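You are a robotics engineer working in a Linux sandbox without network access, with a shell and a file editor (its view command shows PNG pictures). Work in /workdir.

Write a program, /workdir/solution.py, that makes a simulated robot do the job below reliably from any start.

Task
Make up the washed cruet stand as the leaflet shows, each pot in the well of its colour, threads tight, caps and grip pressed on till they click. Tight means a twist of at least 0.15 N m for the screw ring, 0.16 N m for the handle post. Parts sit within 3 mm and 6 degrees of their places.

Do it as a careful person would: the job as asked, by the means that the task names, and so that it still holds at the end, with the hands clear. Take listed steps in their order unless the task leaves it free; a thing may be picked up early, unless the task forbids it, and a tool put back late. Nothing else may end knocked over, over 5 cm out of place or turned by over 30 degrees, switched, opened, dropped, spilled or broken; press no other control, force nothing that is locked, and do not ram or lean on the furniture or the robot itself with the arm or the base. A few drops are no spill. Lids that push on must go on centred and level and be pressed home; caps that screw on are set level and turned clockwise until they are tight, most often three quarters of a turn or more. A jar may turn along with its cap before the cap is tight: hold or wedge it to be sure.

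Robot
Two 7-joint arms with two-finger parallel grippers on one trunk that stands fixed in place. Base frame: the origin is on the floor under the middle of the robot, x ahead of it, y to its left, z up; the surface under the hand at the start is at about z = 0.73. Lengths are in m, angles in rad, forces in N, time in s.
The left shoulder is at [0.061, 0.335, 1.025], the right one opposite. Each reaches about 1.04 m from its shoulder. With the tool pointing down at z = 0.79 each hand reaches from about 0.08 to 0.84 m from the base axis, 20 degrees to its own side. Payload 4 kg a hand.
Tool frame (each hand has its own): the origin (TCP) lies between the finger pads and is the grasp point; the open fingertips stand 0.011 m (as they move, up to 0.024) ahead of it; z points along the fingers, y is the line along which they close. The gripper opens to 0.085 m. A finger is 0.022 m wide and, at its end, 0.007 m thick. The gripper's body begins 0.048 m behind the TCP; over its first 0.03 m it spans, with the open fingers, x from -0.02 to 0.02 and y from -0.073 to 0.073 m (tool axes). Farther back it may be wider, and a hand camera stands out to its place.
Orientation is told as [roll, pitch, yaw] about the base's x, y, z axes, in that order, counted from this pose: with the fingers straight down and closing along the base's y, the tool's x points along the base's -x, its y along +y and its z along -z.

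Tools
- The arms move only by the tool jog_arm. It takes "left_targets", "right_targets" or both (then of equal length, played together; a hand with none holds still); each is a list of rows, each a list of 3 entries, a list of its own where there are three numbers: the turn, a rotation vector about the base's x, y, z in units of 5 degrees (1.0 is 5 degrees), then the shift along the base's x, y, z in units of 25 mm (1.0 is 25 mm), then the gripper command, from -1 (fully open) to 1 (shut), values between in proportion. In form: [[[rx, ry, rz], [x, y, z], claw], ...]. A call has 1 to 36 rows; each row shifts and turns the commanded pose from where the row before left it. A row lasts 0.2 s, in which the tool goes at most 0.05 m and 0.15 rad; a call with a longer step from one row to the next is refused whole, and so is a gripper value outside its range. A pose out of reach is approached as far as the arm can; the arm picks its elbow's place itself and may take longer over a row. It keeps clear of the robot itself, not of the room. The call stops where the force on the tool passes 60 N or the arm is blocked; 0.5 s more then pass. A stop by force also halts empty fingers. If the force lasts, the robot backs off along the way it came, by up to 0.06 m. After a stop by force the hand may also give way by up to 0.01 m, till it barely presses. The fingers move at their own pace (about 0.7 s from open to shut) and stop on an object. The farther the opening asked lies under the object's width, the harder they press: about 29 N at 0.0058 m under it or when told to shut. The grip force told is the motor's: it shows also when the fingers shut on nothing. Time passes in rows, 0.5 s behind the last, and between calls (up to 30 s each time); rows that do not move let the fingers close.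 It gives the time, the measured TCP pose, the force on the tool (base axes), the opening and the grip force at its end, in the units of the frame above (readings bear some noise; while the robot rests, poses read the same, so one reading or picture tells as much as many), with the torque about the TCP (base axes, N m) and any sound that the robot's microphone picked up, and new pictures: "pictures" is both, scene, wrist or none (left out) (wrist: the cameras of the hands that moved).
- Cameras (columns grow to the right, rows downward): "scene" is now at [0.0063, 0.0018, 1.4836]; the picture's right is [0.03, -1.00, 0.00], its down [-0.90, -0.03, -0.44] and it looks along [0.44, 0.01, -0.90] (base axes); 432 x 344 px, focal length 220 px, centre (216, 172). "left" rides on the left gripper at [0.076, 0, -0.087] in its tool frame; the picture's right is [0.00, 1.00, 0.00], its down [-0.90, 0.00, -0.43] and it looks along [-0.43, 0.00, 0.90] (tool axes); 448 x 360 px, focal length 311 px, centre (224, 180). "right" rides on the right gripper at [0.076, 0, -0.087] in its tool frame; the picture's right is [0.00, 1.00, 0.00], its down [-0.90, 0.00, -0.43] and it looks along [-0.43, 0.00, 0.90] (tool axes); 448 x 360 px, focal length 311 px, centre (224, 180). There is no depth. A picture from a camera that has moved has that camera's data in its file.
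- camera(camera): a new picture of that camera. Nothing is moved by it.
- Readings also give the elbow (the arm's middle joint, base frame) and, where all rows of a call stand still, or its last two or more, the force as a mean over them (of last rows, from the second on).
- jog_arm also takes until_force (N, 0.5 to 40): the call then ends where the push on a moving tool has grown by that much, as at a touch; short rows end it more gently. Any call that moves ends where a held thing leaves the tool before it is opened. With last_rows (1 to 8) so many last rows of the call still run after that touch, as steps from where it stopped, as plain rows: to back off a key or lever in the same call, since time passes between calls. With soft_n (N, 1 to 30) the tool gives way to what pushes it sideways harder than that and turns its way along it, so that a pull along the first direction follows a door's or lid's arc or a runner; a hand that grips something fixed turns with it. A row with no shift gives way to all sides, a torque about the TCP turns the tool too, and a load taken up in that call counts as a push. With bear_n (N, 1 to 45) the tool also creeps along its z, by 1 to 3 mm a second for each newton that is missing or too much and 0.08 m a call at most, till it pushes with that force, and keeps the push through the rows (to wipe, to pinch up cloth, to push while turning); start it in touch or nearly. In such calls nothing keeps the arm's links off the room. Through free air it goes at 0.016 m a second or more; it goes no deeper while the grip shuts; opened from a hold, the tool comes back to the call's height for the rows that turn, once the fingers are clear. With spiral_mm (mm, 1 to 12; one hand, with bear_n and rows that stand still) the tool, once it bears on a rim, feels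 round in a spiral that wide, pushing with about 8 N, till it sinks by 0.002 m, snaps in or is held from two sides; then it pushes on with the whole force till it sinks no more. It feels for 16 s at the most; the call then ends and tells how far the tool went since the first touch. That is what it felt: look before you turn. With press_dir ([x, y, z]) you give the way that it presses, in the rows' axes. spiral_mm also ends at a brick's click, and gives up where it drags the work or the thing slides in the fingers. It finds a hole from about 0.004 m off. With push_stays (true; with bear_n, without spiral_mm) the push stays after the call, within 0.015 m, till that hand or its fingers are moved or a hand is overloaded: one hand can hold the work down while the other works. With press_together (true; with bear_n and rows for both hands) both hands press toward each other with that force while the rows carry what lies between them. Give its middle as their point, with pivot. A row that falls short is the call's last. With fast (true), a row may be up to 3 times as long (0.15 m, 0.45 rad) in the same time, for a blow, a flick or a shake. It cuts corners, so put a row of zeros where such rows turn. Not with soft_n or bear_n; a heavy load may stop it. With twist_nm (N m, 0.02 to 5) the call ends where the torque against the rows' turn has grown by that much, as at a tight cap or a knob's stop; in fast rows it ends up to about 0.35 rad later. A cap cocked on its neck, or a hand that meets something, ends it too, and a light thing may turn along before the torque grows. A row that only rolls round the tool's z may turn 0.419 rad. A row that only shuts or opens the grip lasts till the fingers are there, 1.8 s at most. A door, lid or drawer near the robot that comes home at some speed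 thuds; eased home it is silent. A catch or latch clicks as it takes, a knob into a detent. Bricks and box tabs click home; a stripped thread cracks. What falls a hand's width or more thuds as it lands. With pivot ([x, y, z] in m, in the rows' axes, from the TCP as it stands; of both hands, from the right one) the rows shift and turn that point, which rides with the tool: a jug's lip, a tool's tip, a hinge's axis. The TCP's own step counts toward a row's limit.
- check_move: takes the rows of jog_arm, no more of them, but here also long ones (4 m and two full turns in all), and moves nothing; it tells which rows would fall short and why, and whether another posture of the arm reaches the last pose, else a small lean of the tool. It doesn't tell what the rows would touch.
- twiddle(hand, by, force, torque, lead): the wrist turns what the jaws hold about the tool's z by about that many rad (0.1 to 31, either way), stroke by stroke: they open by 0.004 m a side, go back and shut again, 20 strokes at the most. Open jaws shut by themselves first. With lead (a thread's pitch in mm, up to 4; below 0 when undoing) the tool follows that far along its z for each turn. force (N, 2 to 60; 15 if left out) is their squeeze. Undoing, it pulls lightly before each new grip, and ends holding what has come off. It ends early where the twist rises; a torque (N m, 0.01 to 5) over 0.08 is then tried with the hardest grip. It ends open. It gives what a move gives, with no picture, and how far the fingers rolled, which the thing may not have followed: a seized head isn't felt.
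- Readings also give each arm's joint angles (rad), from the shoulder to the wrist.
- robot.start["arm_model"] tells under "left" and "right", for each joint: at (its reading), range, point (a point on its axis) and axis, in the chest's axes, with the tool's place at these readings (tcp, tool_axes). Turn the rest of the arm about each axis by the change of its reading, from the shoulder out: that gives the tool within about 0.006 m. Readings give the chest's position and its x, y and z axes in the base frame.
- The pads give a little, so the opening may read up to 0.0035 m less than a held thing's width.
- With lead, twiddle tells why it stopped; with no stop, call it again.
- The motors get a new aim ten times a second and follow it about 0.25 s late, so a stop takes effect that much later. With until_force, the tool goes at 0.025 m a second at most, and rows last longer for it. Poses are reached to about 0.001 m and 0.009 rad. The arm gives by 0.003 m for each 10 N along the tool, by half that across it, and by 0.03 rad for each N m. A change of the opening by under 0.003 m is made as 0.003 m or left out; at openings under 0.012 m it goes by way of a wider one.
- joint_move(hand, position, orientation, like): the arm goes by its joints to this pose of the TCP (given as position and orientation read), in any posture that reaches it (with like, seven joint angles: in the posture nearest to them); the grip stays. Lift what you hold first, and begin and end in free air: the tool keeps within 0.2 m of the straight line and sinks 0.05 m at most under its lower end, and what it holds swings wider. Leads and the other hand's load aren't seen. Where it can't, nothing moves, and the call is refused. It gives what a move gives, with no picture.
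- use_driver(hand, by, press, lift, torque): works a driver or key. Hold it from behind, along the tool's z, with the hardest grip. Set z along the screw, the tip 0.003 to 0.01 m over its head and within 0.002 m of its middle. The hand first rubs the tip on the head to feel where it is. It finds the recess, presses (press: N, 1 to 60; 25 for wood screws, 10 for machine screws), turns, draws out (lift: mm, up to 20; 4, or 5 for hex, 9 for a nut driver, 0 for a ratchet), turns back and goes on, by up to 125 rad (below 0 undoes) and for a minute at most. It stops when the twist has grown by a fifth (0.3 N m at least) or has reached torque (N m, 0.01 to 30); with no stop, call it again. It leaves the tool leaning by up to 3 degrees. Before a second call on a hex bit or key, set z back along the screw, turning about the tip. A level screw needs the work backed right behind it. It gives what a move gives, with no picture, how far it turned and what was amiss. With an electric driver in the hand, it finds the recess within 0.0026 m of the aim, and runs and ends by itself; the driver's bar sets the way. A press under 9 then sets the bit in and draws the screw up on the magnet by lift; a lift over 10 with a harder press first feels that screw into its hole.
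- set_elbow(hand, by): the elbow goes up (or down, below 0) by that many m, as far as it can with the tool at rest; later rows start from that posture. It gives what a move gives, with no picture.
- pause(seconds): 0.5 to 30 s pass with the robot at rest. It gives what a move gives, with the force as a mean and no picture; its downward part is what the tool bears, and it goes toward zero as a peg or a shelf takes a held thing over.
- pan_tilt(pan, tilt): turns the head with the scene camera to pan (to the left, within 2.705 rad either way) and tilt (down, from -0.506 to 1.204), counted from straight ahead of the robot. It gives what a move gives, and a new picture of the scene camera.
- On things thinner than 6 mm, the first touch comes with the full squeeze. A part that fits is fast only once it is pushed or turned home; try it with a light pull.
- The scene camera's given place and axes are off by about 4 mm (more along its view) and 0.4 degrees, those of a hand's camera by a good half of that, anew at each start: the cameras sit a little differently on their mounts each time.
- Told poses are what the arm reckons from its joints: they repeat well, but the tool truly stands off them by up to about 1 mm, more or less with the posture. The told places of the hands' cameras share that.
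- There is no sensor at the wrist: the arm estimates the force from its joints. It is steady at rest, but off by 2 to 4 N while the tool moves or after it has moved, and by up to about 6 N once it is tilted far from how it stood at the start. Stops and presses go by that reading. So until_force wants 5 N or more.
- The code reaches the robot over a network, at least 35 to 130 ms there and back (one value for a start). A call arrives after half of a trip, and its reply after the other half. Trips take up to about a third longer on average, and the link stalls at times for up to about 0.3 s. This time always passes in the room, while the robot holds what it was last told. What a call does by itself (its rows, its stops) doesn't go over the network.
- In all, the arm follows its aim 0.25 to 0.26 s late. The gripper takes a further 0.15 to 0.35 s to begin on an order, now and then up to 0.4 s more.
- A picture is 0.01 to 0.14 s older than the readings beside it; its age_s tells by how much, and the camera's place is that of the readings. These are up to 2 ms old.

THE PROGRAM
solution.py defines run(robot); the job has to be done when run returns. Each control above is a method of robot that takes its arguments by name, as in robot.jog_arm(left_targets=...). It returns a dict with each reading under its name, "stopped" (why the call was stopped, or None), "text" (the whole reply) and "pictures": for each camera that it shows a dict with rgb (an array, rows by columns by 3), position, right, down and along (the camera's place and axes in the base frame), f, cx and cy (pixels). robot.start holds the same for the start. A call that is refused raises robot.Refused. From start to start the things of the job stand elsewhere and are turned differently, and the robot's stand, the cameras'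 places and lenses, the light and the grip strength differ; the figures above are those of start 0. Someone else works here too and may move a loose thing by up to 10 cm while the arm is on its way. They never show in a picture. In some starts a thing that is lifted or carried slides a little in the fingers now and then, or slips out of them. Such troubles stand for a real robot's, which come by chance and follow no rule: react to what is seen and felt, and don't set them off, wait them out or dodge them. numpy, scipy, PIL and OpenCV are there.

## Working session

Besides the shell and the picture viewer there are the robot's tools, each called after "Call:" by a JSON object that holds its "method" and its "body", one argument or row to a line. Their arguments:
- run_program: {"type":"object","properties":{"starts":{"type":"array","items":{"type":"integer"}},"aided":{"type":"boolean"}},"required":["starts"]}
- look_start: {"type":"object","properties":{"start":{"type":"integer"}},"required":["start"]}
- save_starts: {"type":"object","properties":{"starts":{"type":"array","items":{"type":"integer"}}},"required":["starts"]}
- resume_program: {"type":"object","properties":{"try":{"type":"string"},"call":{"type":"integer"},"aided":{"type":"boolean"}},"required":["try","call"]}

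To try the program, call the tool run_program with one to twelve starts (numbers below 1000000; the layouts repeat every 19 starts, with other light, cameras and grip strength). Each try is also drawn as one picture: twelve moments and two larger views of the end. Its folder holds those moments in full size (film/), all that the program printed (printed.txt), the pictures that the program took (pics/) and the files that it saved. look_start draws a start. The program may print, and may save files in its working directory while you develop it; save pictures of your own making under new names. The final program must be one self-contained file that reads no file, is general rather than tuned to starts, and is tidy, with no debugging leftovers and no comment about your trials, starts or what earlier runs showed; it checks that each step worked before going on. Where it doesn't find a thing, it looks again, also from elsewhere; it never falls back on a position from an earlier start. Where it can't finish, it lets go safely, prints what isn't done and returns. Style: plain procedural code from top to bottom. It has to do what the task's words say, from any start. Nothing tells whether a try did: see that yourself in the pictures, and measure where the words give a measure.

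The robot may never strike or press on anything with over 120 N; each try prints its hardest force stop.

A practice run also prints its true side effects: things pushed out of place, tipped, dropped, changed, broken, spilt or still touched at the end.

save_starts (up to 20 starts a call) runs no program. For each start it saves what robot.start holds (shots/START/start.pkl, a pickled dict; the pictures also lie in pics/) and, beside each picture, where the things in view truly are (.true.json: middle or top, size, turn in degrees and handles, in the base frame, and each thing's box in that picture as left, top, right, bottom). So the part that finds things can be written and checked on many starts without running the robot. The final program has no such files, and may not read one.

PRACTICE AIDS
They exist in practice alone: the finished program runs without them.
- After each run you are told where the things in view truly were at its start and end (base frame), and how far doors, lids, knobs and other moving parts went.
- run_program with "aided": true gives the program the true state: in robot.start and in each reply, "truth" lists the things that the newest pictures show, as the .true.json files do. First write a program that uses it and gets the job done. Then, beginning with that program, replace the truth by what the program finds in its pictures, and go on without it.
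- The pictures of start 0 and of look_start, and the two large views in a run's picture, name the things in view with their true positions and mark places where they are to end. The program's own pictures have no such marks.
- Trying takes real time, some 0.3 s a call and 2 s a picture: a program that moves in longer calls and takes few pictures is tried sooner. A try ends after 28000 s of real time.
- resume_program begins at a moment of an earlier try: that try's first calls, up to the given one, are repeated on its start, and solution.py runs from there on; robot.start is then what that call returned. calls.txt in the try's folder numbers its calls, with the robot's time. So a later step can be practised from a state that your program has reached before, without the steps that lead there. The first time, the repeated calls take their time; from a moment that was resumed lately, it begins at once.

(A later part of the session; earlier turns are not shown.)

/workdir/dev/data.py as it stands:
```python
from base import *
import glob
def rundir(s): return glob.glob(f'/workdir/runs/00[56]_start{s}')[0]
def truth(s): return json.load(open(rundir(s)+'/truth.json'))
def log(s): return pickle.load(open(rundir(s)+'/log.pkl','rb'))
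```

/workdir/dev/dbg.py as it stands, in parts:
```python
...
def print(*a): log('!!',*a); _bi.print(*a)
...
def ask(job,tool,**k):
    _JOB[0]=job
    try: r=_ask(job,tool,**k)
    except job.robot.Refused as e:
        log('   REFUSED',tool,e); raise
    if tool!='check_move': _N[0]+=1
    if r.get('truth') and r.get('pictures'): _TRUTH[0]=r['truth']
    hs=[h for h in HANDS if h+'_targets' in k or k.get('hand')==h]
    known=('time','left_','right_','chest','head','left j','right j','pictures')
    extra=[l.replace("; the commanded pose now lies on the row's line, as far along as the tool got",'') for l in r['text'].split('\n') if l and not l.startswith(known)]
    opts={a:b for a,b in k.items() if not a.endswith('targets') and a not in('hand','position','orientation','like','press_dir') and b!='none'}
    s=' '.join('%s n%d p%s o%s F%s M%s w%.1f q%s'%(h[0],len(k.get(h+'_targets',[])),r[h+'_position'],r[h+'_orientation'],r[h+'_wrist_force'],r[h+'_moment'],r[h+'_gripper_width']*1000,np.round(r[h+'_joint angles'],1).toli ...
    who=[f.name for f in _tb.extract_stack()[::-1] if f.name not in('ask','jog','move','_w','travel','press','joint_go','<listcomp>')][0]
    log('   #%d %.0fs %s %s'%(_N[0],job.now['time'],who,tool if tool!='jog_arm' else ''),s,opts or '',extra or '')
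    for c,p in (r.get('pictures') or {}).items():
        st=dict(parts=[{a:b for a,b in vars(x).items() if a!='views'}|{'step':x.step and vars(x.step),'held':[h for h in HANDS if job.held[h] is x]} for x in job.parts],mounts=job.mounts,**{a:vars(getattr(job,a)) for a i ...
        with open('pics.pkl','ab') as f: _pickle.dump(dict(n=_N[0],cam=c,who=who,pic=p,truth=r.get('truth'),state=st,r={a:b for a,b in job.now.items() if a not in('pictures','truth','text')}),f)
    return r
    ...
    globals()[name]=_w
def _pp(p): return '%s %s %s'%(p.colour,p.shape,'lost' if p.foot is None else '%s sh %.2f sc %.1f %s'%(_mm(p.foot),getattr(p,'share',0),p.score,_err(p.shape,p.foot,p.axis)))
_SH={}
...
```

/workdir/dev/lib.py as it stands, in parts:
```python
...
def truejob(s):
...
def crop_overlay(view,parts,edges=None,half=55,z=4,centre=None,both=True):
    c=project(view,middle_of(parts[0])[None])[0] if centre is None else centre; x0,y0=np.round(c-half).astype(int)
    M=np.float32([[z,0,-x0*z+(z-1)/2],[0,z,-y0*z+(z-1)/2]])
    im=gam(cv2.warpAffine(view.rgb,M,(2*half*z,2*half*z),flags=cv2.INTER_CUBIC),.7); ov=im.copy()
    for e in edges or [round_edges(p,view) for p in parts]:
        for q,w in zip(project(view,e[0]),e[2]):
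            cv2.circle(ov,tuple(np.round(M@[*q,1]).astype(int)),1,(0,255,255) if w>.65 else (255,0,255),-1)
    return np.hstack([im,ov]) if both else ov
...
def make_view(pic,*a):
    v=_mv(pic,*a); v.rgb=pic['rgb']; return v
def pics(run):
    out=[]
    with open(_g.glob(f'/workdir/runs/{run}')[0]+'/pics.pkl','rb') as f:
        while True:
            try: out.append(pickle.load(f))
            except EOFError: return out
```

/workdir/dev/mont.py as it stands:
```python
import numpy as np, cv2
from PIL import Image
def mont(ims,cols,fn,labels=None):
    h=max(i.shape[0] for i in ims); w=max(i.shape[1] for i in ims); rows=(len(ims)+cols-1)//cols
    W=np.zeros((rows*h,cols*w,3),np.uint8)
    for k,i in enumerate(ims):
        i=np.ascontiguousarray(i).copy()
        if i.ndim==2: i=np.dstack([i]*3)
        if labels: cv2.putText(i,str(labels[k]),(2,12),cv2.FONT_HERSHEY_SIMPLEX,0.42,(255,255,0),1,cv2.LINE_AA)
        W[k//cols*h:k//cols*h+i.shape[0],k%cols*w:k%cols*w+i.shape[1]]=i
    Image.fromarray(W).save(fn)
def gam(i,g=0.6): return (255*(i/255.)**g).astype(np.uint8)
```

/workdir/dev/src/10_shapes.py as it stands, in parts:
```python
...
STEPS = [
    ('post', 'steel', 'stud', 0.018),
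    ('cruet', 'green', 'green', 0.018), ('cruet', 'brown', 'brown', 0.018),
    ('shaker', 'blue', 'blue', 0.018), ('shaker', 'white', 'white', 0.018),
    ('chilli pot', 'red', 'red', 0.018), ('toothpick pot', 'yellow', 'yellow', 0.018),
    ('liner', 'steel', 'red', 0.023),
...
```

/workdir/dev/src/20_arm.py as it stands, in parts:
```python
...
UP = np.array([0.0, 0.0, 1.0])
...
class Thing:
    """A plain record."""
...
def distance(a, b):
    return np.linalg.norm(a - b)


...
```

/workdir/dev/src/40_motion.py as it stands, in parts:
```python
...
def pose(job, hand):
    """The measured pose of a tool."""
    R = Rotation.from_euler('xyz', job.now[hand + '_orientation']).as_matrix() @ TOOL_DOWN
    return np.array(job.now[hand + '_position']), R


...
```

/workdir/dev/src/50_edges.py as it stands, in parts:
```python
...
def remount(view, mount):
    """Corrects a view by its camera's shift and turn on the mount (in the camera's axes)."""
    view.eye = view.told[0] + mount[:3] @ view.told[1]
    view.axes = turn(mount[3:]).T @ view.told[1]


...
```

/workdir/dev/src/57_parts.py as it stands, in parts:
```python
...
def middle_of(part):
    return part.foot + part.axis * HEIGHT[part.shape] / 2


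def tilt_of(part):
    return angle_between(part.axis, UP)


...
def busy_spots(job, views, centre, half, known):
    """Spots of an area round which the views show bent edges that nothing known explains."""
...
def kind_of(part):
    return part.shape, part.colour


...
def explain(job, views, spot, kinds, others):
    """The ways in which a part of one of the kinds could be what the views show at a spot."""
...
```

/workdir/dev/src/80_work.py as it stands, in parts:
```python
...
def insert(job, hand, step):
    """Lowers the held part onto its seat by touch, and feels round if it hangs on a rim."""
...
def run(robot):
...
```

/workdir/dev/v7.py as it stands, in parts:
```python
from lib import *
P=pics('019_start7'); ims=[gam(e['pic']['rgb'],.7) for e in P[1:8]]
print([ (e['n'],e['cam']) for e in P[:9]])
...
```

View /workdir/view/a.png

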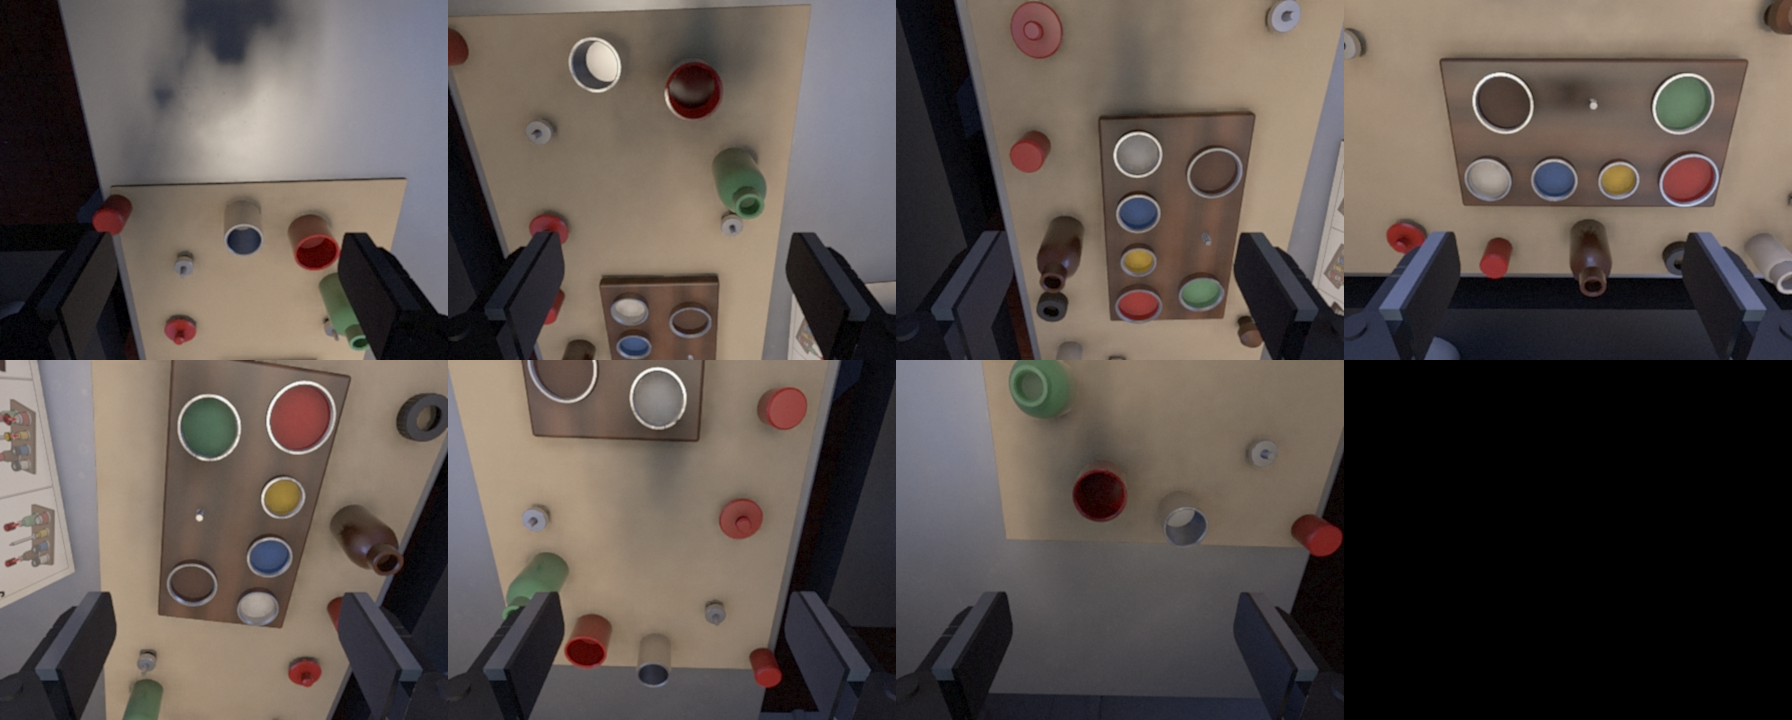

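```bash
cd /workdir && grep -E "TRUTH|TWIST|TWIDDLE|bear_n|twist_nm" runs/014_start8/out.txt | sed 's/ q\[[^]]*\]//; s/p\[[^]]*\] o\[[^]]*\]//' | cut -c1-150 | tail -42; echo; grep -E "TRUTH|TWIST|TWIDDLE|twist_nm" runs/015_start8/out.txt | sed 's/ q\[[^]]*\]//; s/p\[[^]]*\] o\[[^]]*\]//' | cut -c1-150 | tail -30
```

```text
   #12 699s  r n15  F[-0.8 -1.3 10.7] M[0.08 -0.15 -0.04] w40.7 {'bear_n': 10, 'pictures': 'wrist'} 
TRUTH ring [0.383, 0.099, 0.823] [0.813, 0.833] -110.0 0 shaker 77.0 REL 6.0
   #18 709s  r n15  F[0.1 0.9 9.7] M[0.01 0.08 -0.05] w41.8 {'bear_n': 10, 'pictures': 'wrist'} 
TRUTH ring [0.384, 0.099, 0.823] [0.813, 0.833] -130.0 0 shaker 57.0 REL 6.0
   #24 718s  r n15  F[0.7 -3.3 9.1] M[0.47 0.19 0.07] w41.8 {'bear_n': 10, 'pictures': 'wrist'} 
TRUTH ring [0.383, 0.099, 0.823] [0.813, 0.833] -149.0 0 shaker 38.0 REL 6.0
   #30 728s  r n15  F[0.2 -0.8 13.3] M[-0.26 0.15 0.09] w40.3 {'bear_n': 13, 'pictures': 'wrist'} 
TRUTH ring [0.383, 0.099, 0.823] [0.813, 0.833] -169.0 0 shaker 19.0 REL 7.0
   #36 737s  r n15  F[-0.6 -1.0 13.1] M[-0.05 -0.01 0.06] w41.8 {'bear_n': 13, 'pictures': 'wrist'} 
TRUTH ring [0.383, 0.099, 0.823] [0.813, 0.833] 172.0 0 shaker 0.0 REL 7.0
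   #42 747s  r n15  F[-0.7 -0.8 13.8] M[0.06 -0.11 -0.03] w40.7 {'bear_n': 13, 'pictures': 'wrist'} 
TRUTH ring [0.383, 0.099, 0.823] [0.813, 0.833] 161.0 0 shaker -11.0 REL 7.0
   #50 758s  r n15  F[0.3 0.2 19.6] M[-0.14 -0.03 0.02] w29.9 {'bear_n': 20, 'pictures': 'wrist'} 
TRUTH ring [0.383, 0.099, 0.823] [0.813, 0.833] 145.0 0 shaker -26.0 REL 8.0
   #56 768s  r n15  F[-0.6 -2.9 20.6] M[0.09 0.11 0.11] w32.0 {'bear_n': 20, 'pictures': 'wrist'} 
TRUTH ring [0.383, 0.099, 0.823] [0.813, 0.833] 129.0 0 shaker -42.0 REL 8.0
   #62 779s  r n15  F[0.1 -3.0 29.4] M[0.13 -0.03 0.09] w40.3 {'bear_n': 30, 'pictures': 'wrist'} 
TRUTH ring [0.383, 0.099, 0.823] [0.813, 0.833] 121.0 0 shaker -48.0 REL 10.0
   #68 788s  r n15  F[-0.1 -2.5 30.4] M[-0.33 0.05 0.14] w32.8 {'bear_n': 30, 'pictures': 'wrist'} 
TRUTH ring [0.383, 0.099, 0.823] [0.813, 0.833] 104.0 0 shaker -63.0 REL 12.0
   #74 799s  r n15  F[2.3 -2.5 37.0] M[-0.4 0.07 0.2] w40.3 {'bear_n': 40, 'pictures': 'wrist'} 
TRUTH ring [0.383, 0.099, 0.823] [0.813, 0.833] 96.0 0 shaker -71.0 REL 12.0
   #80 810s  r n15  F[0.2 -3.0 41.1] M[-0.26 0.23 -0.09] w35.3 {'bear_n': 40, 'pictures': 'wrist'} 
TRUTH ring [0.383, 0.1, 0.823] [0.813, 0.833] 86.0 0 shaker -81.0 REL 12.0
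TRUTH ring [0.383, 0.1, 0.823] [0.813, 0.833] 86.0 0 shaker -81.0 REL 12.0

TRUTH ring [0.383, 0.099, 0.823] [0.813, 0.833] -94.0 0 shaker 88.0 REL 1.0
TRUTH ring [0.383, 0.099, 0.823] [0.813, 0.833] -97.0 0 shaker 87.0 REL 3.0
TRUTH ring [0.383, 0.099, 0.823] [0.813, 0.833] -100.0 0 shaker 87.0 REL 6.0
TRUTH ring [0.383, 0.099, 0.823] [0.813, 0.833] -102.0 0 shaker 87.0 REL 8.0
TRUTH ring [0.383, 0.099, 0.823] [0.813, 0.833] -105.0 0 shaker 87.0 REL 11.0
TRUTH ring [0.383, 0.099, 0.823] [0.813, 0.833] -107.0 1 shaker 87.0 REL 13.0
TRUTH ring [0.383, 0.099, 0.823] [0.813, 0.834] -109.0 1 shaker 86.0 REL 14.0
TRUTH ring [0.383, 0.099, 0.823] [0.813, 0.834] -112.0 1 shaker 84.0 REL 15.0
TRUTH ring [0.383, 0.1, 0.824] [0.813, 0.834] -114.0 1 shaker 82.0 REL 15.0
TRUTH ring [0.383, 0.1, 0.824] [0.813, 0.834] -117.0 1 shaker 80.0 REL 16.0
TRUTH ring [0.383, 0.1, 0.824] [0.813, 0.834] -119.0 1 shaker 79.0 REL 17.0
TRUTH ring [0.383, 0.1, 0.824] [0.813, 0.834] -119.0 1 shaker 79.0 REL 17.0
TRUTH ring [0.383, 0.101, 0.824] [0.813, 0.834] -120.0 2 shaker 79.0 REL 18.0
TRUTH ring [0.383, 0.101, 0.824] [0.813, 0.834] -121.0 2 shaker 79.0 REL 19.0
TRUTH ring [0.383, 0.101, 0.824] [0.813, 0.834] -121.0 2 shaker 79.0 REL 19.0
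TRUTH ring [0.384, 0.099, 0.823] [0.813, 0.833] -121.0 0 shaker 79.0 REL 19.0
```

```bash
cd /workdir && cat >> dev/lib.py <<'EOF'
def replay(run,upto=None):
    "job as the program had it at the picture with index upto (state before that picture), and all views so far"
    P=pics(run); k=upto if upto is not None else 15
    st=P[min(k,len(P)-1)]['state']; lay=int(run.split('start')[1])%19
    job=truejob(lay); job.now=P[min(k,len(P)-1)]['r']; job.mounts=st['mounts']
    for a in('tray','board','leaflet'): setattr(job,a,Thing(**st[a]))
    for d in st['parts']:
        p=Thing(**d); p.views=[]; p.step=d['step'] and Thing(**d['step']); job.parts.append(p)
        for h in d['held']: job.held[h]=p
    def view(i):
        e=P[i]; v=make_view(e['pic'],e['cam'],e['r'][e['cam']+'_gripper_width']); remount(v,job.mounts[e['cam']]); return v
    return job,P,view
def fresh(job): job.parts=[Thing(shape=a,colour=b,step=None,foot=None,axis=UP,views=[],score=0.,last_seen=None) for a,b,_,_ in STEPS]
def pp(p): return '%s %s %s'%(p.colour,p.shape,'lost' if p.foot is None else '%s tilt %d sh %.2f sc %.1f'%(np.round(middle_of(p),3),np.degrees(tilt_of(p)),p.share,p.score))
EOF
cat > dev/r7.py <<'EOF'
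from lib import *
job,P,view=replay('019_start7'); vs=[view(i) for i in range(1,15)]; fresh(job)
spots=busy_spots(job,vs,job.board.foot+[.06,0,0],(.25,.68),[])
t=np.array([.51,.39,.75]); print(len(spots),[(k,np.round(s,3)) for k,s in enumerate(spots) if distance(s,t)<.07])
kinds=sorted({kind_of(p) for p in job.parts})
for s in spots:
    if distance(s,t)<.07: print(np.round(s,3),[pp(o) for o in sorted(explain(job,vs,s,kinds,[]),key=lambda o:-o.score)[:3]])
print([pp(o) for o in sorted(explain(job,vs,t,kinds,[]),key=lambda o:-o.score)[:3]])
EOF
python3 dev/r7.py
```

```text
30 [(1, array([0.513, 0.322, 0.75 ]))]
[0.513 0.322 0.75 ] ['steel pourer [0.511 0.32  0.755] tilt 0 sh 0.41 sc 1.2', 'steel pourer [0.511 0.32  0.755] tilt 0 sh 0.41 sc 1.2', 'steel sifter [0.511 0.32  0.745] tilt 0 sh 0.34 sc 0.6']
['green cruet [0.511 0.391 0.783] tilt 0 sh 0.47 sc 2.1', 'green cruet [0.51  0.391 0.783] tilt 0 sh 0.47 sc 2.1', 'brown cruet [0.511 0.391 0.783] tilt 0 sh 0.47 sc 0.6']
```

```bash
cd /workdir && tail -48 runs/015_start8/out.txt | sed 's/ q\[[^]]*\]//g; s/p\[[^]]*\] //g; s/TRUTH ring.*shaker/   shaker/; s/{.pictures.*//' | paste - - | cut -c1-200; sed -n '/^def run/,$p' runs/015_start8/solution.py | cut -c1-250
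```

```text
   shaker 86.0 REL 14.0	   #27 730s pause  {'seconds': 1.0} 
   #28 731s pause  {'seconds': 1.0} 	M [0.51, [-0.21, 0.0, -0.64]] [0.13, 0.35]
   #29 733s  r n4 o[0.004 0.006 1.569] F[-3.6 -0.5 -1.7] M[0.23 -0.17 0.41] w41.8 	   shaker 84.0 REL 15.0
   #30 734s pause  {'seconds': 1.0} 	   #31 736s pause  {'seconds': 1.0} 
M [0.41, [-0.24, 0.22, -0.65]] [0.16, 0.32]	   #32 737s  r n4 o[0.003 0.004 1.525] F[-3.7 -0.1 -0.9] M[0.17 -0.07 0.36] w41.8 
   shaker 82.0 REL 15.0	   #33 739s pause  {'seconds': 1.0} 
   #34 740s pause  {'seconds': 1.0} 	M [0.36, [-0.16, 0.19, -0.57]] [0.05, 0.22]
   #35 742s  r n4 o[0.004 0.002 1.482] F[-3.0 0.7 -0.5] M[0.02 0.22 0.43] w41.8 	   shaker 80.0 REL 16.0
   #36 744s pause  {'seconds': 1.0} 	   #37 745s pause  {'seconds': 1.0} 
M [0.43, [-0.22, 0.04, -0.62]] [0.37, 0.12]	   #38 746s  r n4 o[0.003 0.002 1.44] F[-1.6 1.5 -1.4] M[-0.06 0.28 0.34] w41.8 
   shaker 79.0 REL 17.0	   #39 748s pause  {'seconds': 1.0} 
   #40 750s pause  {'seconds': 1.0} 	M [0.34, [-0.11, 0.19, -0.45]] [0.14, 0.11]
   #41 751s  r n4 o[0.005 0.0 1.395] F[-2.3 0.6 -1.6] M[0.17 0.15 0.34] w42.1 	   shaker 79.0 REL 17.0
   #42 753s pause  {'seconds': 1.0} 	   #43 754s pause  {'seconds': 1.0} 
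M [0.34, [-0.16, 0.36, -0.48]] [0.08, 0.28]	   #44 756s  r n4 o[0.007 0.002 1.347] F[-3.3 -2.7 -1.9] M[0.51 0.3 0.3] w42.1 
   shaker 79.0 REL 18.0	   #45 757s pause  {'seconds': 1.0} 
   #46 759s pause  {'seconds': 1.0} 	M [0.3, [-0.29, 0.07, -0.34]] [0.19, 0.45]
   #47 760s  r n4 o[0.004 0.0 1.299] F[-4.8 0.0 -2.1] M[0.15 -0.16 0.24] w42.1 	   shaker 79.0 REL 19.0
   #48 762s pause  {'seconds': 1.0} 	   #49 763s pause  {'seconds': 1.0} 
M [0.24, [-0.45, 0.03, -0.37]] [0.01, -0.04]	   #50 765s  r n4 o[0.005 0.002 1.257] F[-4.6 -0.1 -1.0] M[0.1 -0.21 0.29] w42.1 
   shaker 79.0 REL 19.0	   #51 766s pause  {'seconds': 1.0} 
   #52 768s pause  {'seconds': 1.0} 	M [0.29, [-0.46, 0.31, -0.4]] [0.2, 0.19]
   #53 770s  l n1 o[0.009 1.253 1.576] F[2.9 -1.2 -1.7] M[-0.28 -0.05 -0.26] w56.2  	   #54 771s  r n1 o[0.004 0.002 1.248] F[0.5 0.7 -0.3] M[-0.06 -0.02 -0.05] w49.0  
   #55 772s  r n2 o[0.004 0.002 1.248] F[0.0 0.1 -2.0] M[-0.04 -0.04 0.01] w49.0 	   shaker 79.0 REL 19.0
def run(robot):
    job=mkjob(robot,8); h='right'; job.claw[h]=0.049; g='left'
    z=0.841; R0=tool_axes(np.pi/2+0.3); c=lambda z:np.array([0.383,0.099,z])
    set_fingers(job,h,0.049); go(job,h,c(0.90)); job.aim[h]=pose(job,h); jog(job,h,sweep(job,h,job.aim[h],(c(0.90),R0))); job.aim[h]=pose(job,h); go(job,h,c(z),R0); set_fingers(job,h,0)
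    Rg=tool_axes(np.pi/2,np.radians(72)); pg=c(BOARD_Z+0.050)-Rg[:,2]*(tip_reach(0.04)-0.009)
    log('strain',strain(job.arms[g],pg,Rg),strain(job.arms[g],pg-0.08*Rg[:,2],Rg))
    job.claw[g]=0.056; set_fingers(job,g,0.056)
    log(joint_go(job,g,pg-0.08*Rg[:,2]+0.1*UP,Rg)); go(job,g,pg-0.08*Rg[:,2]); go(job,g,pg,step=0.015,pictures='both'); set_fingers(job,g,0,pictures='both'); tr(job)
    for i in range(14):
        p,R=job.aim[h]; R=turn_z(-0.045)@R; jog(job,h,[(p,R)]*4,pictures='wrist'); tr(job); M=[job.now['right_moment'][2],job.now['left_moment']]
        log('M',M,[ask(job,'pause',seconds=1.0)['right_moment'][2] for k in range(2)])
    set_fingers(job,g,0.056); set_fingers(job,h,0.049); shift(job,h,UP*0.05,pictures='wrist'); tr(job)
```

```bash
cd /workdir && grep -E "^M |TRUTH" runs/015_start8/out.txt | sed 's/TRUTH ring.*shaker/shaker/' | tail -30 | tr '\n' ' ' | sed 's/shaker/\nshaker/g'
```

```text
shaker 88.0 REL 1.0 
shaker 87.0 REL 3.0 M [0.14, [-0.1, 0.01, -0.41]] [0.2, 0.13] 
shaker 87.0 REL 6.0 M [0.27, [-0.16, 0.1, -0.54]] [0.21, 0.17] 
shaker 87.0 REL 8.0 M [0.19, [-0.23, 0.26, -0.53]] [0.2, 0.15] 
shaker 87.0 REL 11.0 M [0.21, [-0.11, 0.16, -0.41]] [0.17, 0.12] 
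shaker 87.0 REL 13.0 M [0.47, [-0.24, 0.2, -0.7]] [0.38, 0.1] 
shaker 86.0 REL 14.0 M [0.51, [-0.21, 0.0, -0.64]] [0.13, 0.35] 
shaker 84.0 REL 15.0 M [0.41, [-0.24, 0.22, -0.65]] [0.16, 0.32] 
shaker 82.0 REL 15.0 M [0.36, [-0.16, 0.19, -0.57]] [0.05, 0.22] 
shaker 80.0 REL 16.0 M [0.43, [-0.22, 0.04, -0.62]] [0.37, 0.12] 
shaker 79.0 REL 17.0 M [0.34, [-0.11, 0.19, -0.45]] [0.14, 0.11] 
shaker 79.0 REL 17.0 M [0.34, [-0.16, 0.36, -0.48]] [0.08, 0.28] 
shaker 79.0 REL 18.0 M [0.3, [-0.29, 0.07, -0.34]] [0.19, 0.45] 
shaker 79.0 REL 19.0 M [0.24, [-0.45, 0.03, -0.37]] [0.01, -0.04] 
shaker 79.0 REL 19.0 M [0.29, [-0.46, 0.31, -0.4]] [0.2, 0.19] 
shaker 79.0 REL 19.0 
```

```bash
cd /workdir && python3 -c "
import sys; sys.path.insert(0,'dev'); import data
print([[t['yaw'] for t in data.truth(s) if t['name']=='handle post'] for s in (8,2,10,7)])"; for s in 8 2 10; do grep -E "pick_up|insert " runs/019_start$s/out.txt | head -6 | sed -n '4p;5p' | grep -o "o\[[^]]*\]" | tr '\n' ' '; echo; done; grep -n -B7 -A3 '^!! trouble' runs/019_start2/out.txt | sed 's/ q\[[^]]*\]//; s/ M\[[^]]*\]//' | cut -c1-210
```

```text
[[-90.0], [-90.0], [-90.0], [-90.0]]
o[-0.002 -0.003 -1.573] o[0.002 -0.007 -1.572] 
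o[-0.004 -0.002 -1.571] o[0.0 -0.002 -1.573] 
o[0.003 0.002 -1.573] o[0.0 -0.009 -1.571] 
111-   #77 272s pick_up  l n9 p[0.4705 0.3977 0.9482] o[0.0 0.0 2.445] F[-0.4 1.1 0.3] w62.4 {'pictures': 'wrist'} 
112- settle: green cruet [470.5 397.4 737.8] sh 0.57 sc 3.8 tilt 0.0/0.0 est-true [0.5 0.4 -0.2] yaw -85.0 
113-   #78 274s pick_up  l n3 p[0.4699 0.397 0.8713] o[0.002 0.0 2.443] F[0.3 2.0 0.2] w62.4 {'pictures': 'wrist'} 
114- settle: green cruet [470.5 397.4 737.5] sh 0.58 sc 3.8 tilt 0.0/0.0 est-true [0.5 0.4 -0.5] yaw -85.0 
115-   #79 279s pick_up  l n14 p[0.4701 0.3971 0.8024] o[0.002 0.0 2.445] F[-0.4 0.1 1.9] w62.4 {'until_force': 8} 
116-   #80 281s pick_up  l n1 p[0.4699 0.3971 0.8033] o[0.002 0.0 2.445] F[0.2 0.0 1.9] w47.9  
117-   #81 282s line_up  l n19 p[0.4701 0.3933 0.9903] o[-0.005 0.005 2.445] F[-0.3 0.9 0.2] w4.5 {'pictures': 'wrist'} ['stopped in row 6 (left hand): the held thing left the tool; the commanded pose is now th
118:!! trouble: the left hand was stopped: stopped in row 6 (left hand): the held thing left the tool; the commanded pose is now the measured one
119-   #82 284s empty_hands  l n3 p[0.4702 0.3932 0.9904] o[-0.003 0.005 2.445] F[-0.2 1.0 0.8] w0.0  
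120-   #83 286s view_of  l n2 p[0.4702 0.3932 0.9903] o[-0.003 0.005 2.445] F[-0.3 0.9 0.8] w84.8  
121-   #84 287s view_of  l n4 p[0.4955 0.3566 0.9478] o[-0.002 0.003 2.186] F[-0.9 2.3 0.9] w84.8 {'pictures': 'wrist'} 
--
194- choose_hold: blue shaker [601.8 -467.4 737.2] sh 0.72 sc 5.2 tilt 0.0/0.0 est-true [-0.2 -0.4 -0.8] yaw -19.0 right cost 0.4 polar None tool 0 
195-   #130 402s park  l n16 p[0.3309 0.6188 1.0306] o[0.002 -0.003 -1.206] F[1.7 0.0 0.6] w59.1  
196-   #131 406s pick_up  r n10 p[0.6014 -0.4686 0.9481] o[-0.003 -0.002 2.269] F[-1.4 -1.1 0.0] w54.3 {'pictures': 'wrist'} 
197- settle: blue shaker [601.7 -467.4 737.2] sh 0.67 sc 4.7 tilt 0.0/0.0 est-true [-0.3 -0.4 -0.8] yaw -19.0 
198-   #132 408s pick_up  r n4 p[0.6015 -0.4678 0.8462] o[-0.003 -0.002 2.269] F[-1.3 -1.1 0.2] w54.3 {'pictures': 'wrist'} 
199- take_stock: gone [] changed ['blue shaker [573.1 -433.2 737.5] sh 0.70 sc 5.1 tilt 0.0/6.0 est-true [6.1 -9.2 -2.5] yaw -33.0 by [-28.6 34.2 0.3]'] 0.6s
200- settle: blue shaker [573.0 -433.1 737.3] sh 0.71 sc 5.2 tilt 0.0/6.0 est-true [6.0 -9.1 -2.7] yaw -33.0 
201:!! trouble: the shaker needs another hold
202- choose_hold: blue shaker [573.0 -433.1 737.3] sh 0.71 sc 5.2 tilt 0.0/6.0 est-true [6.0 -9.1 -2.7] yaw -33.0 right cost 0.1 polar None tool 0 
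203-   #133 411s pick_up  r n6 p[0.5722 -0.4327 0.9479] o[-0.002 0.0 2.447] F[-1.6 -1.2 0.2] w54.3 {'pictures': 'wrist'} 
204- take_stock: gone [] changed ['blue shaker [537.2 -391.7 737.7] sh 0.71 sc 5.0 tilt 0.0/0.0 est-true [-0.8 -0.7 -0.3] yaw -36.0 by [-35.8 41.4 0.4]'] 1.1s
205- settle: blue shaker [537.0 -391.6 737.4] sh 0.71 sc 5.0 tilt 0.0/0.0 est-true [-1.0 -0.6 -0.6] yaw -36.0 
206:!! trouble: the shaker needs another hold
207- choose_hold: blue shaker [537.0 -391.6 737.4] sh 0.71 sc 5.0 tilt 0.0/0.0 est-true [-1.0 -0.6 -0.6] yaw -36.0 right cost 0.2 polar None tool 0 
208-   #134 414s pick_up  r n7 p[0.5363 -0.3918 0.9483] o[-0.007 -0.002 1.743] F[-0.6 -1.2 0.8] w54.3 {'pictures': 'wrist'} 
209- settle: blue shaker [536.7 -391.3 736.8] sh 0.66 sc 4.0 tilt 0.0/0.0 est-true [-1.3 -0.3 -1.2] yaw -36.0 
--
258-   #162 480s pick_up  l n11 p[0.5697 0.3566 0.9486] o[-0.002 0.0 -1.22] F[0.5 1.0 1.5] w66.1 {'pictures': 'wrist'} 
259- settle: red chilli pot [569.7 356.5 737.3] sh 0.55 sc 3.9 tilt 0.0/0.0 est-true [0.7 0.5 -0.7] yaw -84.0 
260-   #163 483s pick_up  l n4 p[0.5697 0.3572 0.8248] o[0.0 0.0 -1.22] F[1.4 0.6 -0.3] w66.1 {'pictures': 'wrist'} 
261- settle: red chilli pot [569.6 356.6 737.1] sh 0.52 sc 3.5 tilt 0.0/0.0 est-true [0.6 0.6 -0.9] yaw -84.0 
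262-   #164 487s pick_up  l n9 p[0.5692 0.357 0.7841] o[0.0 -0.002 -1.22] F[0.2 0.7 1.0] w66.1 {'until_force': 8} 
263-   #165 489s pick_up  l n1 p[0.57 0.3567 0.7845] o[0.0 -0.002 -1.22] F[0.2 0.7 1.1] w52.1  
264-   #166 491s line_up  l n19 p[0.5697 0.3573 0.9484] o[0.0 0.0 -1.218] F[-0.5 0.8 1.1] w7.3 {'pictures': 'wrist'} ['stopped in row 5 (left hand): the held thing left the tool; the commanded pose is now the m
265:!! trouble: the left hand was stopped: stopped in row 5 (left hand): the held thing left the tool; the commanded pose is now the measured one
266-   #167 492s empty_hands  l n3 p[0.5697 0.3574 0.9484] o[-0.002 0.0 -1.218] F[-0.3 0.9 1.5] w0.0  
267-   #168 494s view_of  l n2 p[0.5697 0.3574 0.9484] o[-0.002 0.0 -1.218] F[-0.4 0.8 1.4] w84.8  
268-   #169 496s view_of  l n8 p[0.5884 0.3986 0.9483] o[0.0 0.0 -2.002] F[1.3 -0.6 0.3] w84.8 {'pictures': 'wrist'} 
```

```bash
cd /workdir && grep -n -B9 -A8 '^!! trouble' runs/019_start10/out.txt | sed 's/ q\[[^]]*\]//; s/ M\[[^]]*\]//' | cut -c1-210
```

```text
434-STEP black ring white
435- choose_hold: black ring [384.6 -421.8 738.1] sh 0.64 sc 4.2 tilt 0.0/0.0 est-true [-0.4 -0.8 -0.3] yaw -81.0 right cost 0.0 polar None tool 0 
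436-   #266 742s pick_up  r n14 p[0.3849 -0.4218 0.949] o[-0.004 0.0 -2.444] F[-0.4 0.7 -1.1] w55.1 {'pictures': 'wrist'} 
437- settle: black ring [384.7 -421.3 738.0] sh 0.62 sc 3.9 tilt 0.0/0.0 est-true [-0.3 -0.3 -0.4] yaw -81.0 
438-   #267 745s pick_up  r n5 p[0.3849 -0.4217 0.7998] o[-0.005 -0.002 -2.445] F[-0.7 0.1 -0.6] w55.1 {'pictures': 'wrist'} 
439- settle: black ring [385.0 -421.2 738.3] sh 0.56 sc 3.1 tilt 0.0/0.0 est-true [-0.0 -0.2 -0.1] yaw -81.0 
440-   #268 748s pick_up  r n8 p[0.3857 -0.4214 0.7646] o[-0.005 -0.002 -2.444] F[-1.6 -1.2 -1.0] w55.1 {'until_force': 8} 
441-   #269 750s pick_up  r n1 p[0.3853 -0.4213 0.7649] o[0.0 0.002 -2.443] F[-1.5 0.3 -1.5] w0.0  
442-   #270 752s pick_up  r n3 p[0.3849 -0.4212 0.8461] o[0.0 0.003 -2.443] F[-0.9 -1.3 0.3] w65.1  
443:!! trouble: the fingers missed the ring
444- choose_hold: black ring [385.0 -421.2 738.3] sh 0.56 sc 3.1 tilt 0.0/0.0 est-true [-0.0 -0.2 -0.1] yaw -81.0 right cost 0.0 polar None tool 0 
445-   #271 753s pick_up  r n5 p[0.3848 -0.422 0.9478] o[0.0 0.003 -2.443] F[-0.6 2.0 1.3] w55.1 {'pictures': 'wrist'} 
446- take_stock: gone [] changed ['black ring [438.5 -378.2 738.5] sh 0.53 sc 2.0 tilt 0.0/0.0 est-true [0.5 -0.2 0.1] yaw -82.0 by [53.5 43.0 0.2]'] 1.3s
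447- settle: black ring [438.5 -378.3 739.0] sh 0.55 sc 2.2 tilt 0.0/0.0 est-true [0.5 -0.3 0.6] yaw -82.0 
448:!! trouble: the ring needs another hold
449- choose_hold: black ring [438.5 -378.3 739.0] sh 0.55 sc 2.2 tilt 0.0/0.0 est-true [0.5 -0.3 0.6] yaw -82.0 right cost 0.0 polar None tool 0 
450-   #272 757s pick_up  r n4 p[0.439 -0.3776 0.9477] o[0.0 0.002 -2.443] F[0.3 -1.1 0.2] w55.1 {'pictures': 'wrist'} 
451- settle: black ring [438.5 -378.1 739.7] sh 0.60 sc 3.2 tilt 0.0/0.0 est-true [0.5 -0.1 1.3] yaw -82.0 
452-   #273 759s pick_up  r n5 p[0.4383 -0.3777 0.8011] o[0.0 0.002 -2.443] F[-0.5 -0.8 -0.3] w55.1 {'pictures': 'wrist'} 
453- settle: black ring [438.7 -378.1 739.9] sh 0.59 sc 3.4 tilt 0.0/0.0 est-true [0.7 -0.1 1.5] yaw -82.0 
454-   #274 762s pick_up  r n8 p[0.4387 -0.3778 0.7669] o[-0.002 0.002 -2.443] F[-1.5 -0.8 1.3] w55.1 {'until_force': 8} 
455-   #275 764s pick_up  r n1 p[0.4387 -0.3779 0.7671] o[0.0 0.003 -2.443] F[-1.4 -0.6 1.1] w40.7  
456-   #276 768s line_up  r n18 p[0.4819 0.0974 0.9522] o[0.0 0.0 -2.443] F[-1.4 0.6 -0.8] w40.7 {'pictures': 'wrist'} 
```

```bash
cd /workdir && sed -n '119,135p;266,280p' runs/019_start2/out.txt | grep -v "^   #" | cut -c1-250; for s in 8 2 10; do grep -E "^ (insert|touch_top|shows_seated)|^STEP|snap" runs/019_start$s/out.txt | sed -E 's/^STEP [a-z]+ /\n/; s/ insert: foot over seat//; s/ shows_seated: (True|False) ([0-9.]+).*/ \1 \2/; s/.*bear_n.: ([0-9]+).*snap.*/ snap@\1/; s/.*until_force.*snap.*/ snap@touch/; s/ touch_top: [a-z]+/ top/' | tr '\n' ' ' ; echo; echo; done
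```

```text
 take_stock: gone [] changed ['green cruet [443.8 546.7 753.2] sh 0.50 sc 1.9 tilt 92.8/92.0 est-true [0.3 1.0 -2.0] yaw -80.0 by False'] 3.4s
 settle: green cruet [444.1 546.4 753.7] sh 0.55 sc 2.7 tilt 92.4/92.0 est-true [0.6 0.6 -1.2] yaw -80.0 
 choose_hold: green cruet [444.1 546.4 753.7] sh 0.55 sc 2.7 tilt 92.4/92.0 est-true [0.6 0.6 -1.2] yaw -80.0 left cost 4.2 polar 0.0 tool 35 
 settle: green cruet [443.6 546.5 753.4] sh 0.63 sc 3.4 tilt 92.6/92.0 est-true [0.1 0.7 -1.6] yaw -80.0 
 take_stock: gone [] changed ['red chilli pot [566.5 357.0 737.1] sh 0.57 sc 3.4 tilt 0.0/0.0 est-true [0.5 -0.0 -0.9] yaw -89.0 by False'] 2.5s
 choose_hold: red chilli pot [566.5 357.0 737.1] sh 0.57 sc 3.4 tilt 0.0/0.0 est-true [0.5 -0.0 -0.9] yaw -89.0 left cost 0.1 polar None tool 0 
 settle: red chilli pot [566.5 357.0 737.1] sh 0.52 sc 3.5 tilt 0.0/0.0 est-true [0.5 -0.0 -0.9] yaw -89.0 
 settle: red chilli pot [566.4 356.9 737.2] sh 0.52 sc 3.4 tilt 0.0/0.0 est-true [0.4 -0.1 -0.8] yaw -89.0 
 fit_in_hand: True [0.5, 0.27, 0.34, 0.22, 0.26] chilli pot grip [0.4 -0.5 45.5] ax -0.9 tilt 0.9/0.0 est-true [0.7 0.6 -0.2] yaw -67.0 
 follow_tray: True [0.72] [479.3 -69.6] 264.84 est-true [0.3 -0.6] -0.16 
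 post stud  [0.3 -0.8 5.0]   top 0.8   True 0.63  cruet green  [0.3 0.1 -0.1]   True 0.5  cruet brown  [-0.2 0.5 0.1]   True 0.49  shaker blue  [0.4 -0.2 0.1]   True 0.54  shaker white  [0.3 0.6 0.3]   True 0.56  chilli pot red  [0.2 0.0 -0.0]   True 0.55  toothpick pot yellow  [-0.2 0.1 -2.0]   True 0.6  liner red  [1.1 1.1 -0.1]   True 0.66  pourer green  [-0.3 -1.2 -2.7]   True 0.52  pourer brown  [-0.0 -0.6 -0.6]   True 0.69  sifter blue  [0.8 -0.4 0.3]   True 0.66  sifter white  [0.4 -0.8 -0.4]   True 0.68  ring blue  [0.3 0.7 7.5]   top 0.6   top 0.7   top 0.8   True 0.67  ring white  [0.1 0.2 7.9]   top 1.3   top 1.2   top 1.2   True 0.69  dust cap green  [1.1 -0.9 1.0]   snap@18  True 0.66  dust cap brown  [0.8 -0.1 0.4]   snap@18  True 0.66  grip stud  [0.4 -0.0 1.3]   snap@24  True 0.47  lid red  [0.8 0.5 -1.1]   True 0.49  cap yellow  snap@9  [0.3 -0.4 2.0]   True 0.54 

 post stud  [1.0 0.4 5.3]   top 0.3   True 0.67  cruet green  [0.2 -0.3 -0.2]   True 0.51  cruet brown  [0.6 0.0 -0.2]   True 0.49  shaker blue  [0.6 0.3 0.7]   True 0.52  shaker white  [-0.0 0.7 0.4]   True 0.61  chilli pot red  [0.8 -0.1 -0.1]   True 0.52  toothpick pot yellow  [-0.4 1.4 -4.0]   True 0.52  liner red  [0.0 -0.5 0.0]   True 0.64  pourer green  [0.3 0.2 -2.9]   True 0.56  pourer brown  [0.3 0.3 -2.6]   True 0.6  sifter blue  [0.4 0.5 0.4]   True 0.5  sifter white  [0.8 0.5 0.3]   True 0.64  ring blue  [0.5 0.2 7.9]   top 1.0   top 0.8   top 0.8   True 0.67  ring white  [-0.0 0.5 7.9]   top 0.8   top 0.8   top 0.8   True 0.68  dust cap green  [1.0 0.0 1.1]   snap@18  True 0.61  dust cap brown  [0.7 0.4 1.3]   snap@18  True 0.62  grip stud  [0.5 0.3 1.6]   snap@24  True 0.62  lid red  [0.7 0.3 -0.9]   True 0.59  cap yellow  [0.4 -0.9 1.3]   snap@18  True 0.54 

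 post stud  [1.0 -1.1 4.5]   top 0.5   True 0.65  cruet green  [0.6 -0.1 0.4]   True 0.53  cruet brown  [0.7 -0.1 0.3]   True 0.54  shaker blue  [0.7 -0.6 0.5]   True 0.59  shaker white  [0.4 -0.4 0.1]   True 0.63  chilli pot red  [0.4 0.4 0.4]   True 0.6  toothpick pot yellow  [-0.1 0.6 -1.4]   True 0.55  liner red  [1.5 0.5 0.8]   True 0.66  pourer green  [-0.8 -1.4 -1.4]   True 0.52  pourer brown  [-0.3 -1.5 -1.4]   True 0.7  sifter blue  [0.3 -0.3 0.6]   True 0.69  sifter white  [0.8 0.0 -0.1]   True 0.59  ring blue  [-0.2 0.2 7.4]   top 0.9   top 0.8   top 1.0   True 0.66  ring white  [0.0 0.3 8.0]   top 1.1   top 0.9   top 0.8   True 0.7  dust cap green  [0.6 -1.1 1.9]   snap@18  True 0.74  dust cap brown  [1.0 -0.6 1.6]   snap@18  True 0.59  grip stud  [0.3 0.4 1.7]   snap@24  True 0.45  lid red  [0.7 -0.8 -0.4]   True 0.51  cap yellow  [1.6 0.9 3.1]   snap@18  True 0.38 
```

```bash
cd /workdir && rm -f view/*.png; cat > dev/held1.py <<'EOF'
from lib import *
ims=[]
for run in ('019_start8','019_start2'):
    P=pics(run)
    for shape in ('toothpick pot','pourer'):
        ks=[k for k,e in enumerate(P) if e['who']=='line_up' and any(d['held'] and d['shape']==shape for d in e['state']['parts'])]
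        job,_,view=replay(run,ks[0]); e=P[ks[0]]; v=view(ks[0]); h=e['cam']; part=job.held[h]; p,R=pose(job,h)
        a=Thing(shape=shape,foot=p+R@part.grip_foot,axis=R@part.grip_axis)
        ims.append(crop_overlay(v,[a],half=70,z=3))
cv2.imwrite('view/a.png',np.vstack([np.hstack(ims[:2]),np.hstack(ims[2:])])[...,::-1])
EOF
python3 dev/held1.py
```

```text
(no output)
```

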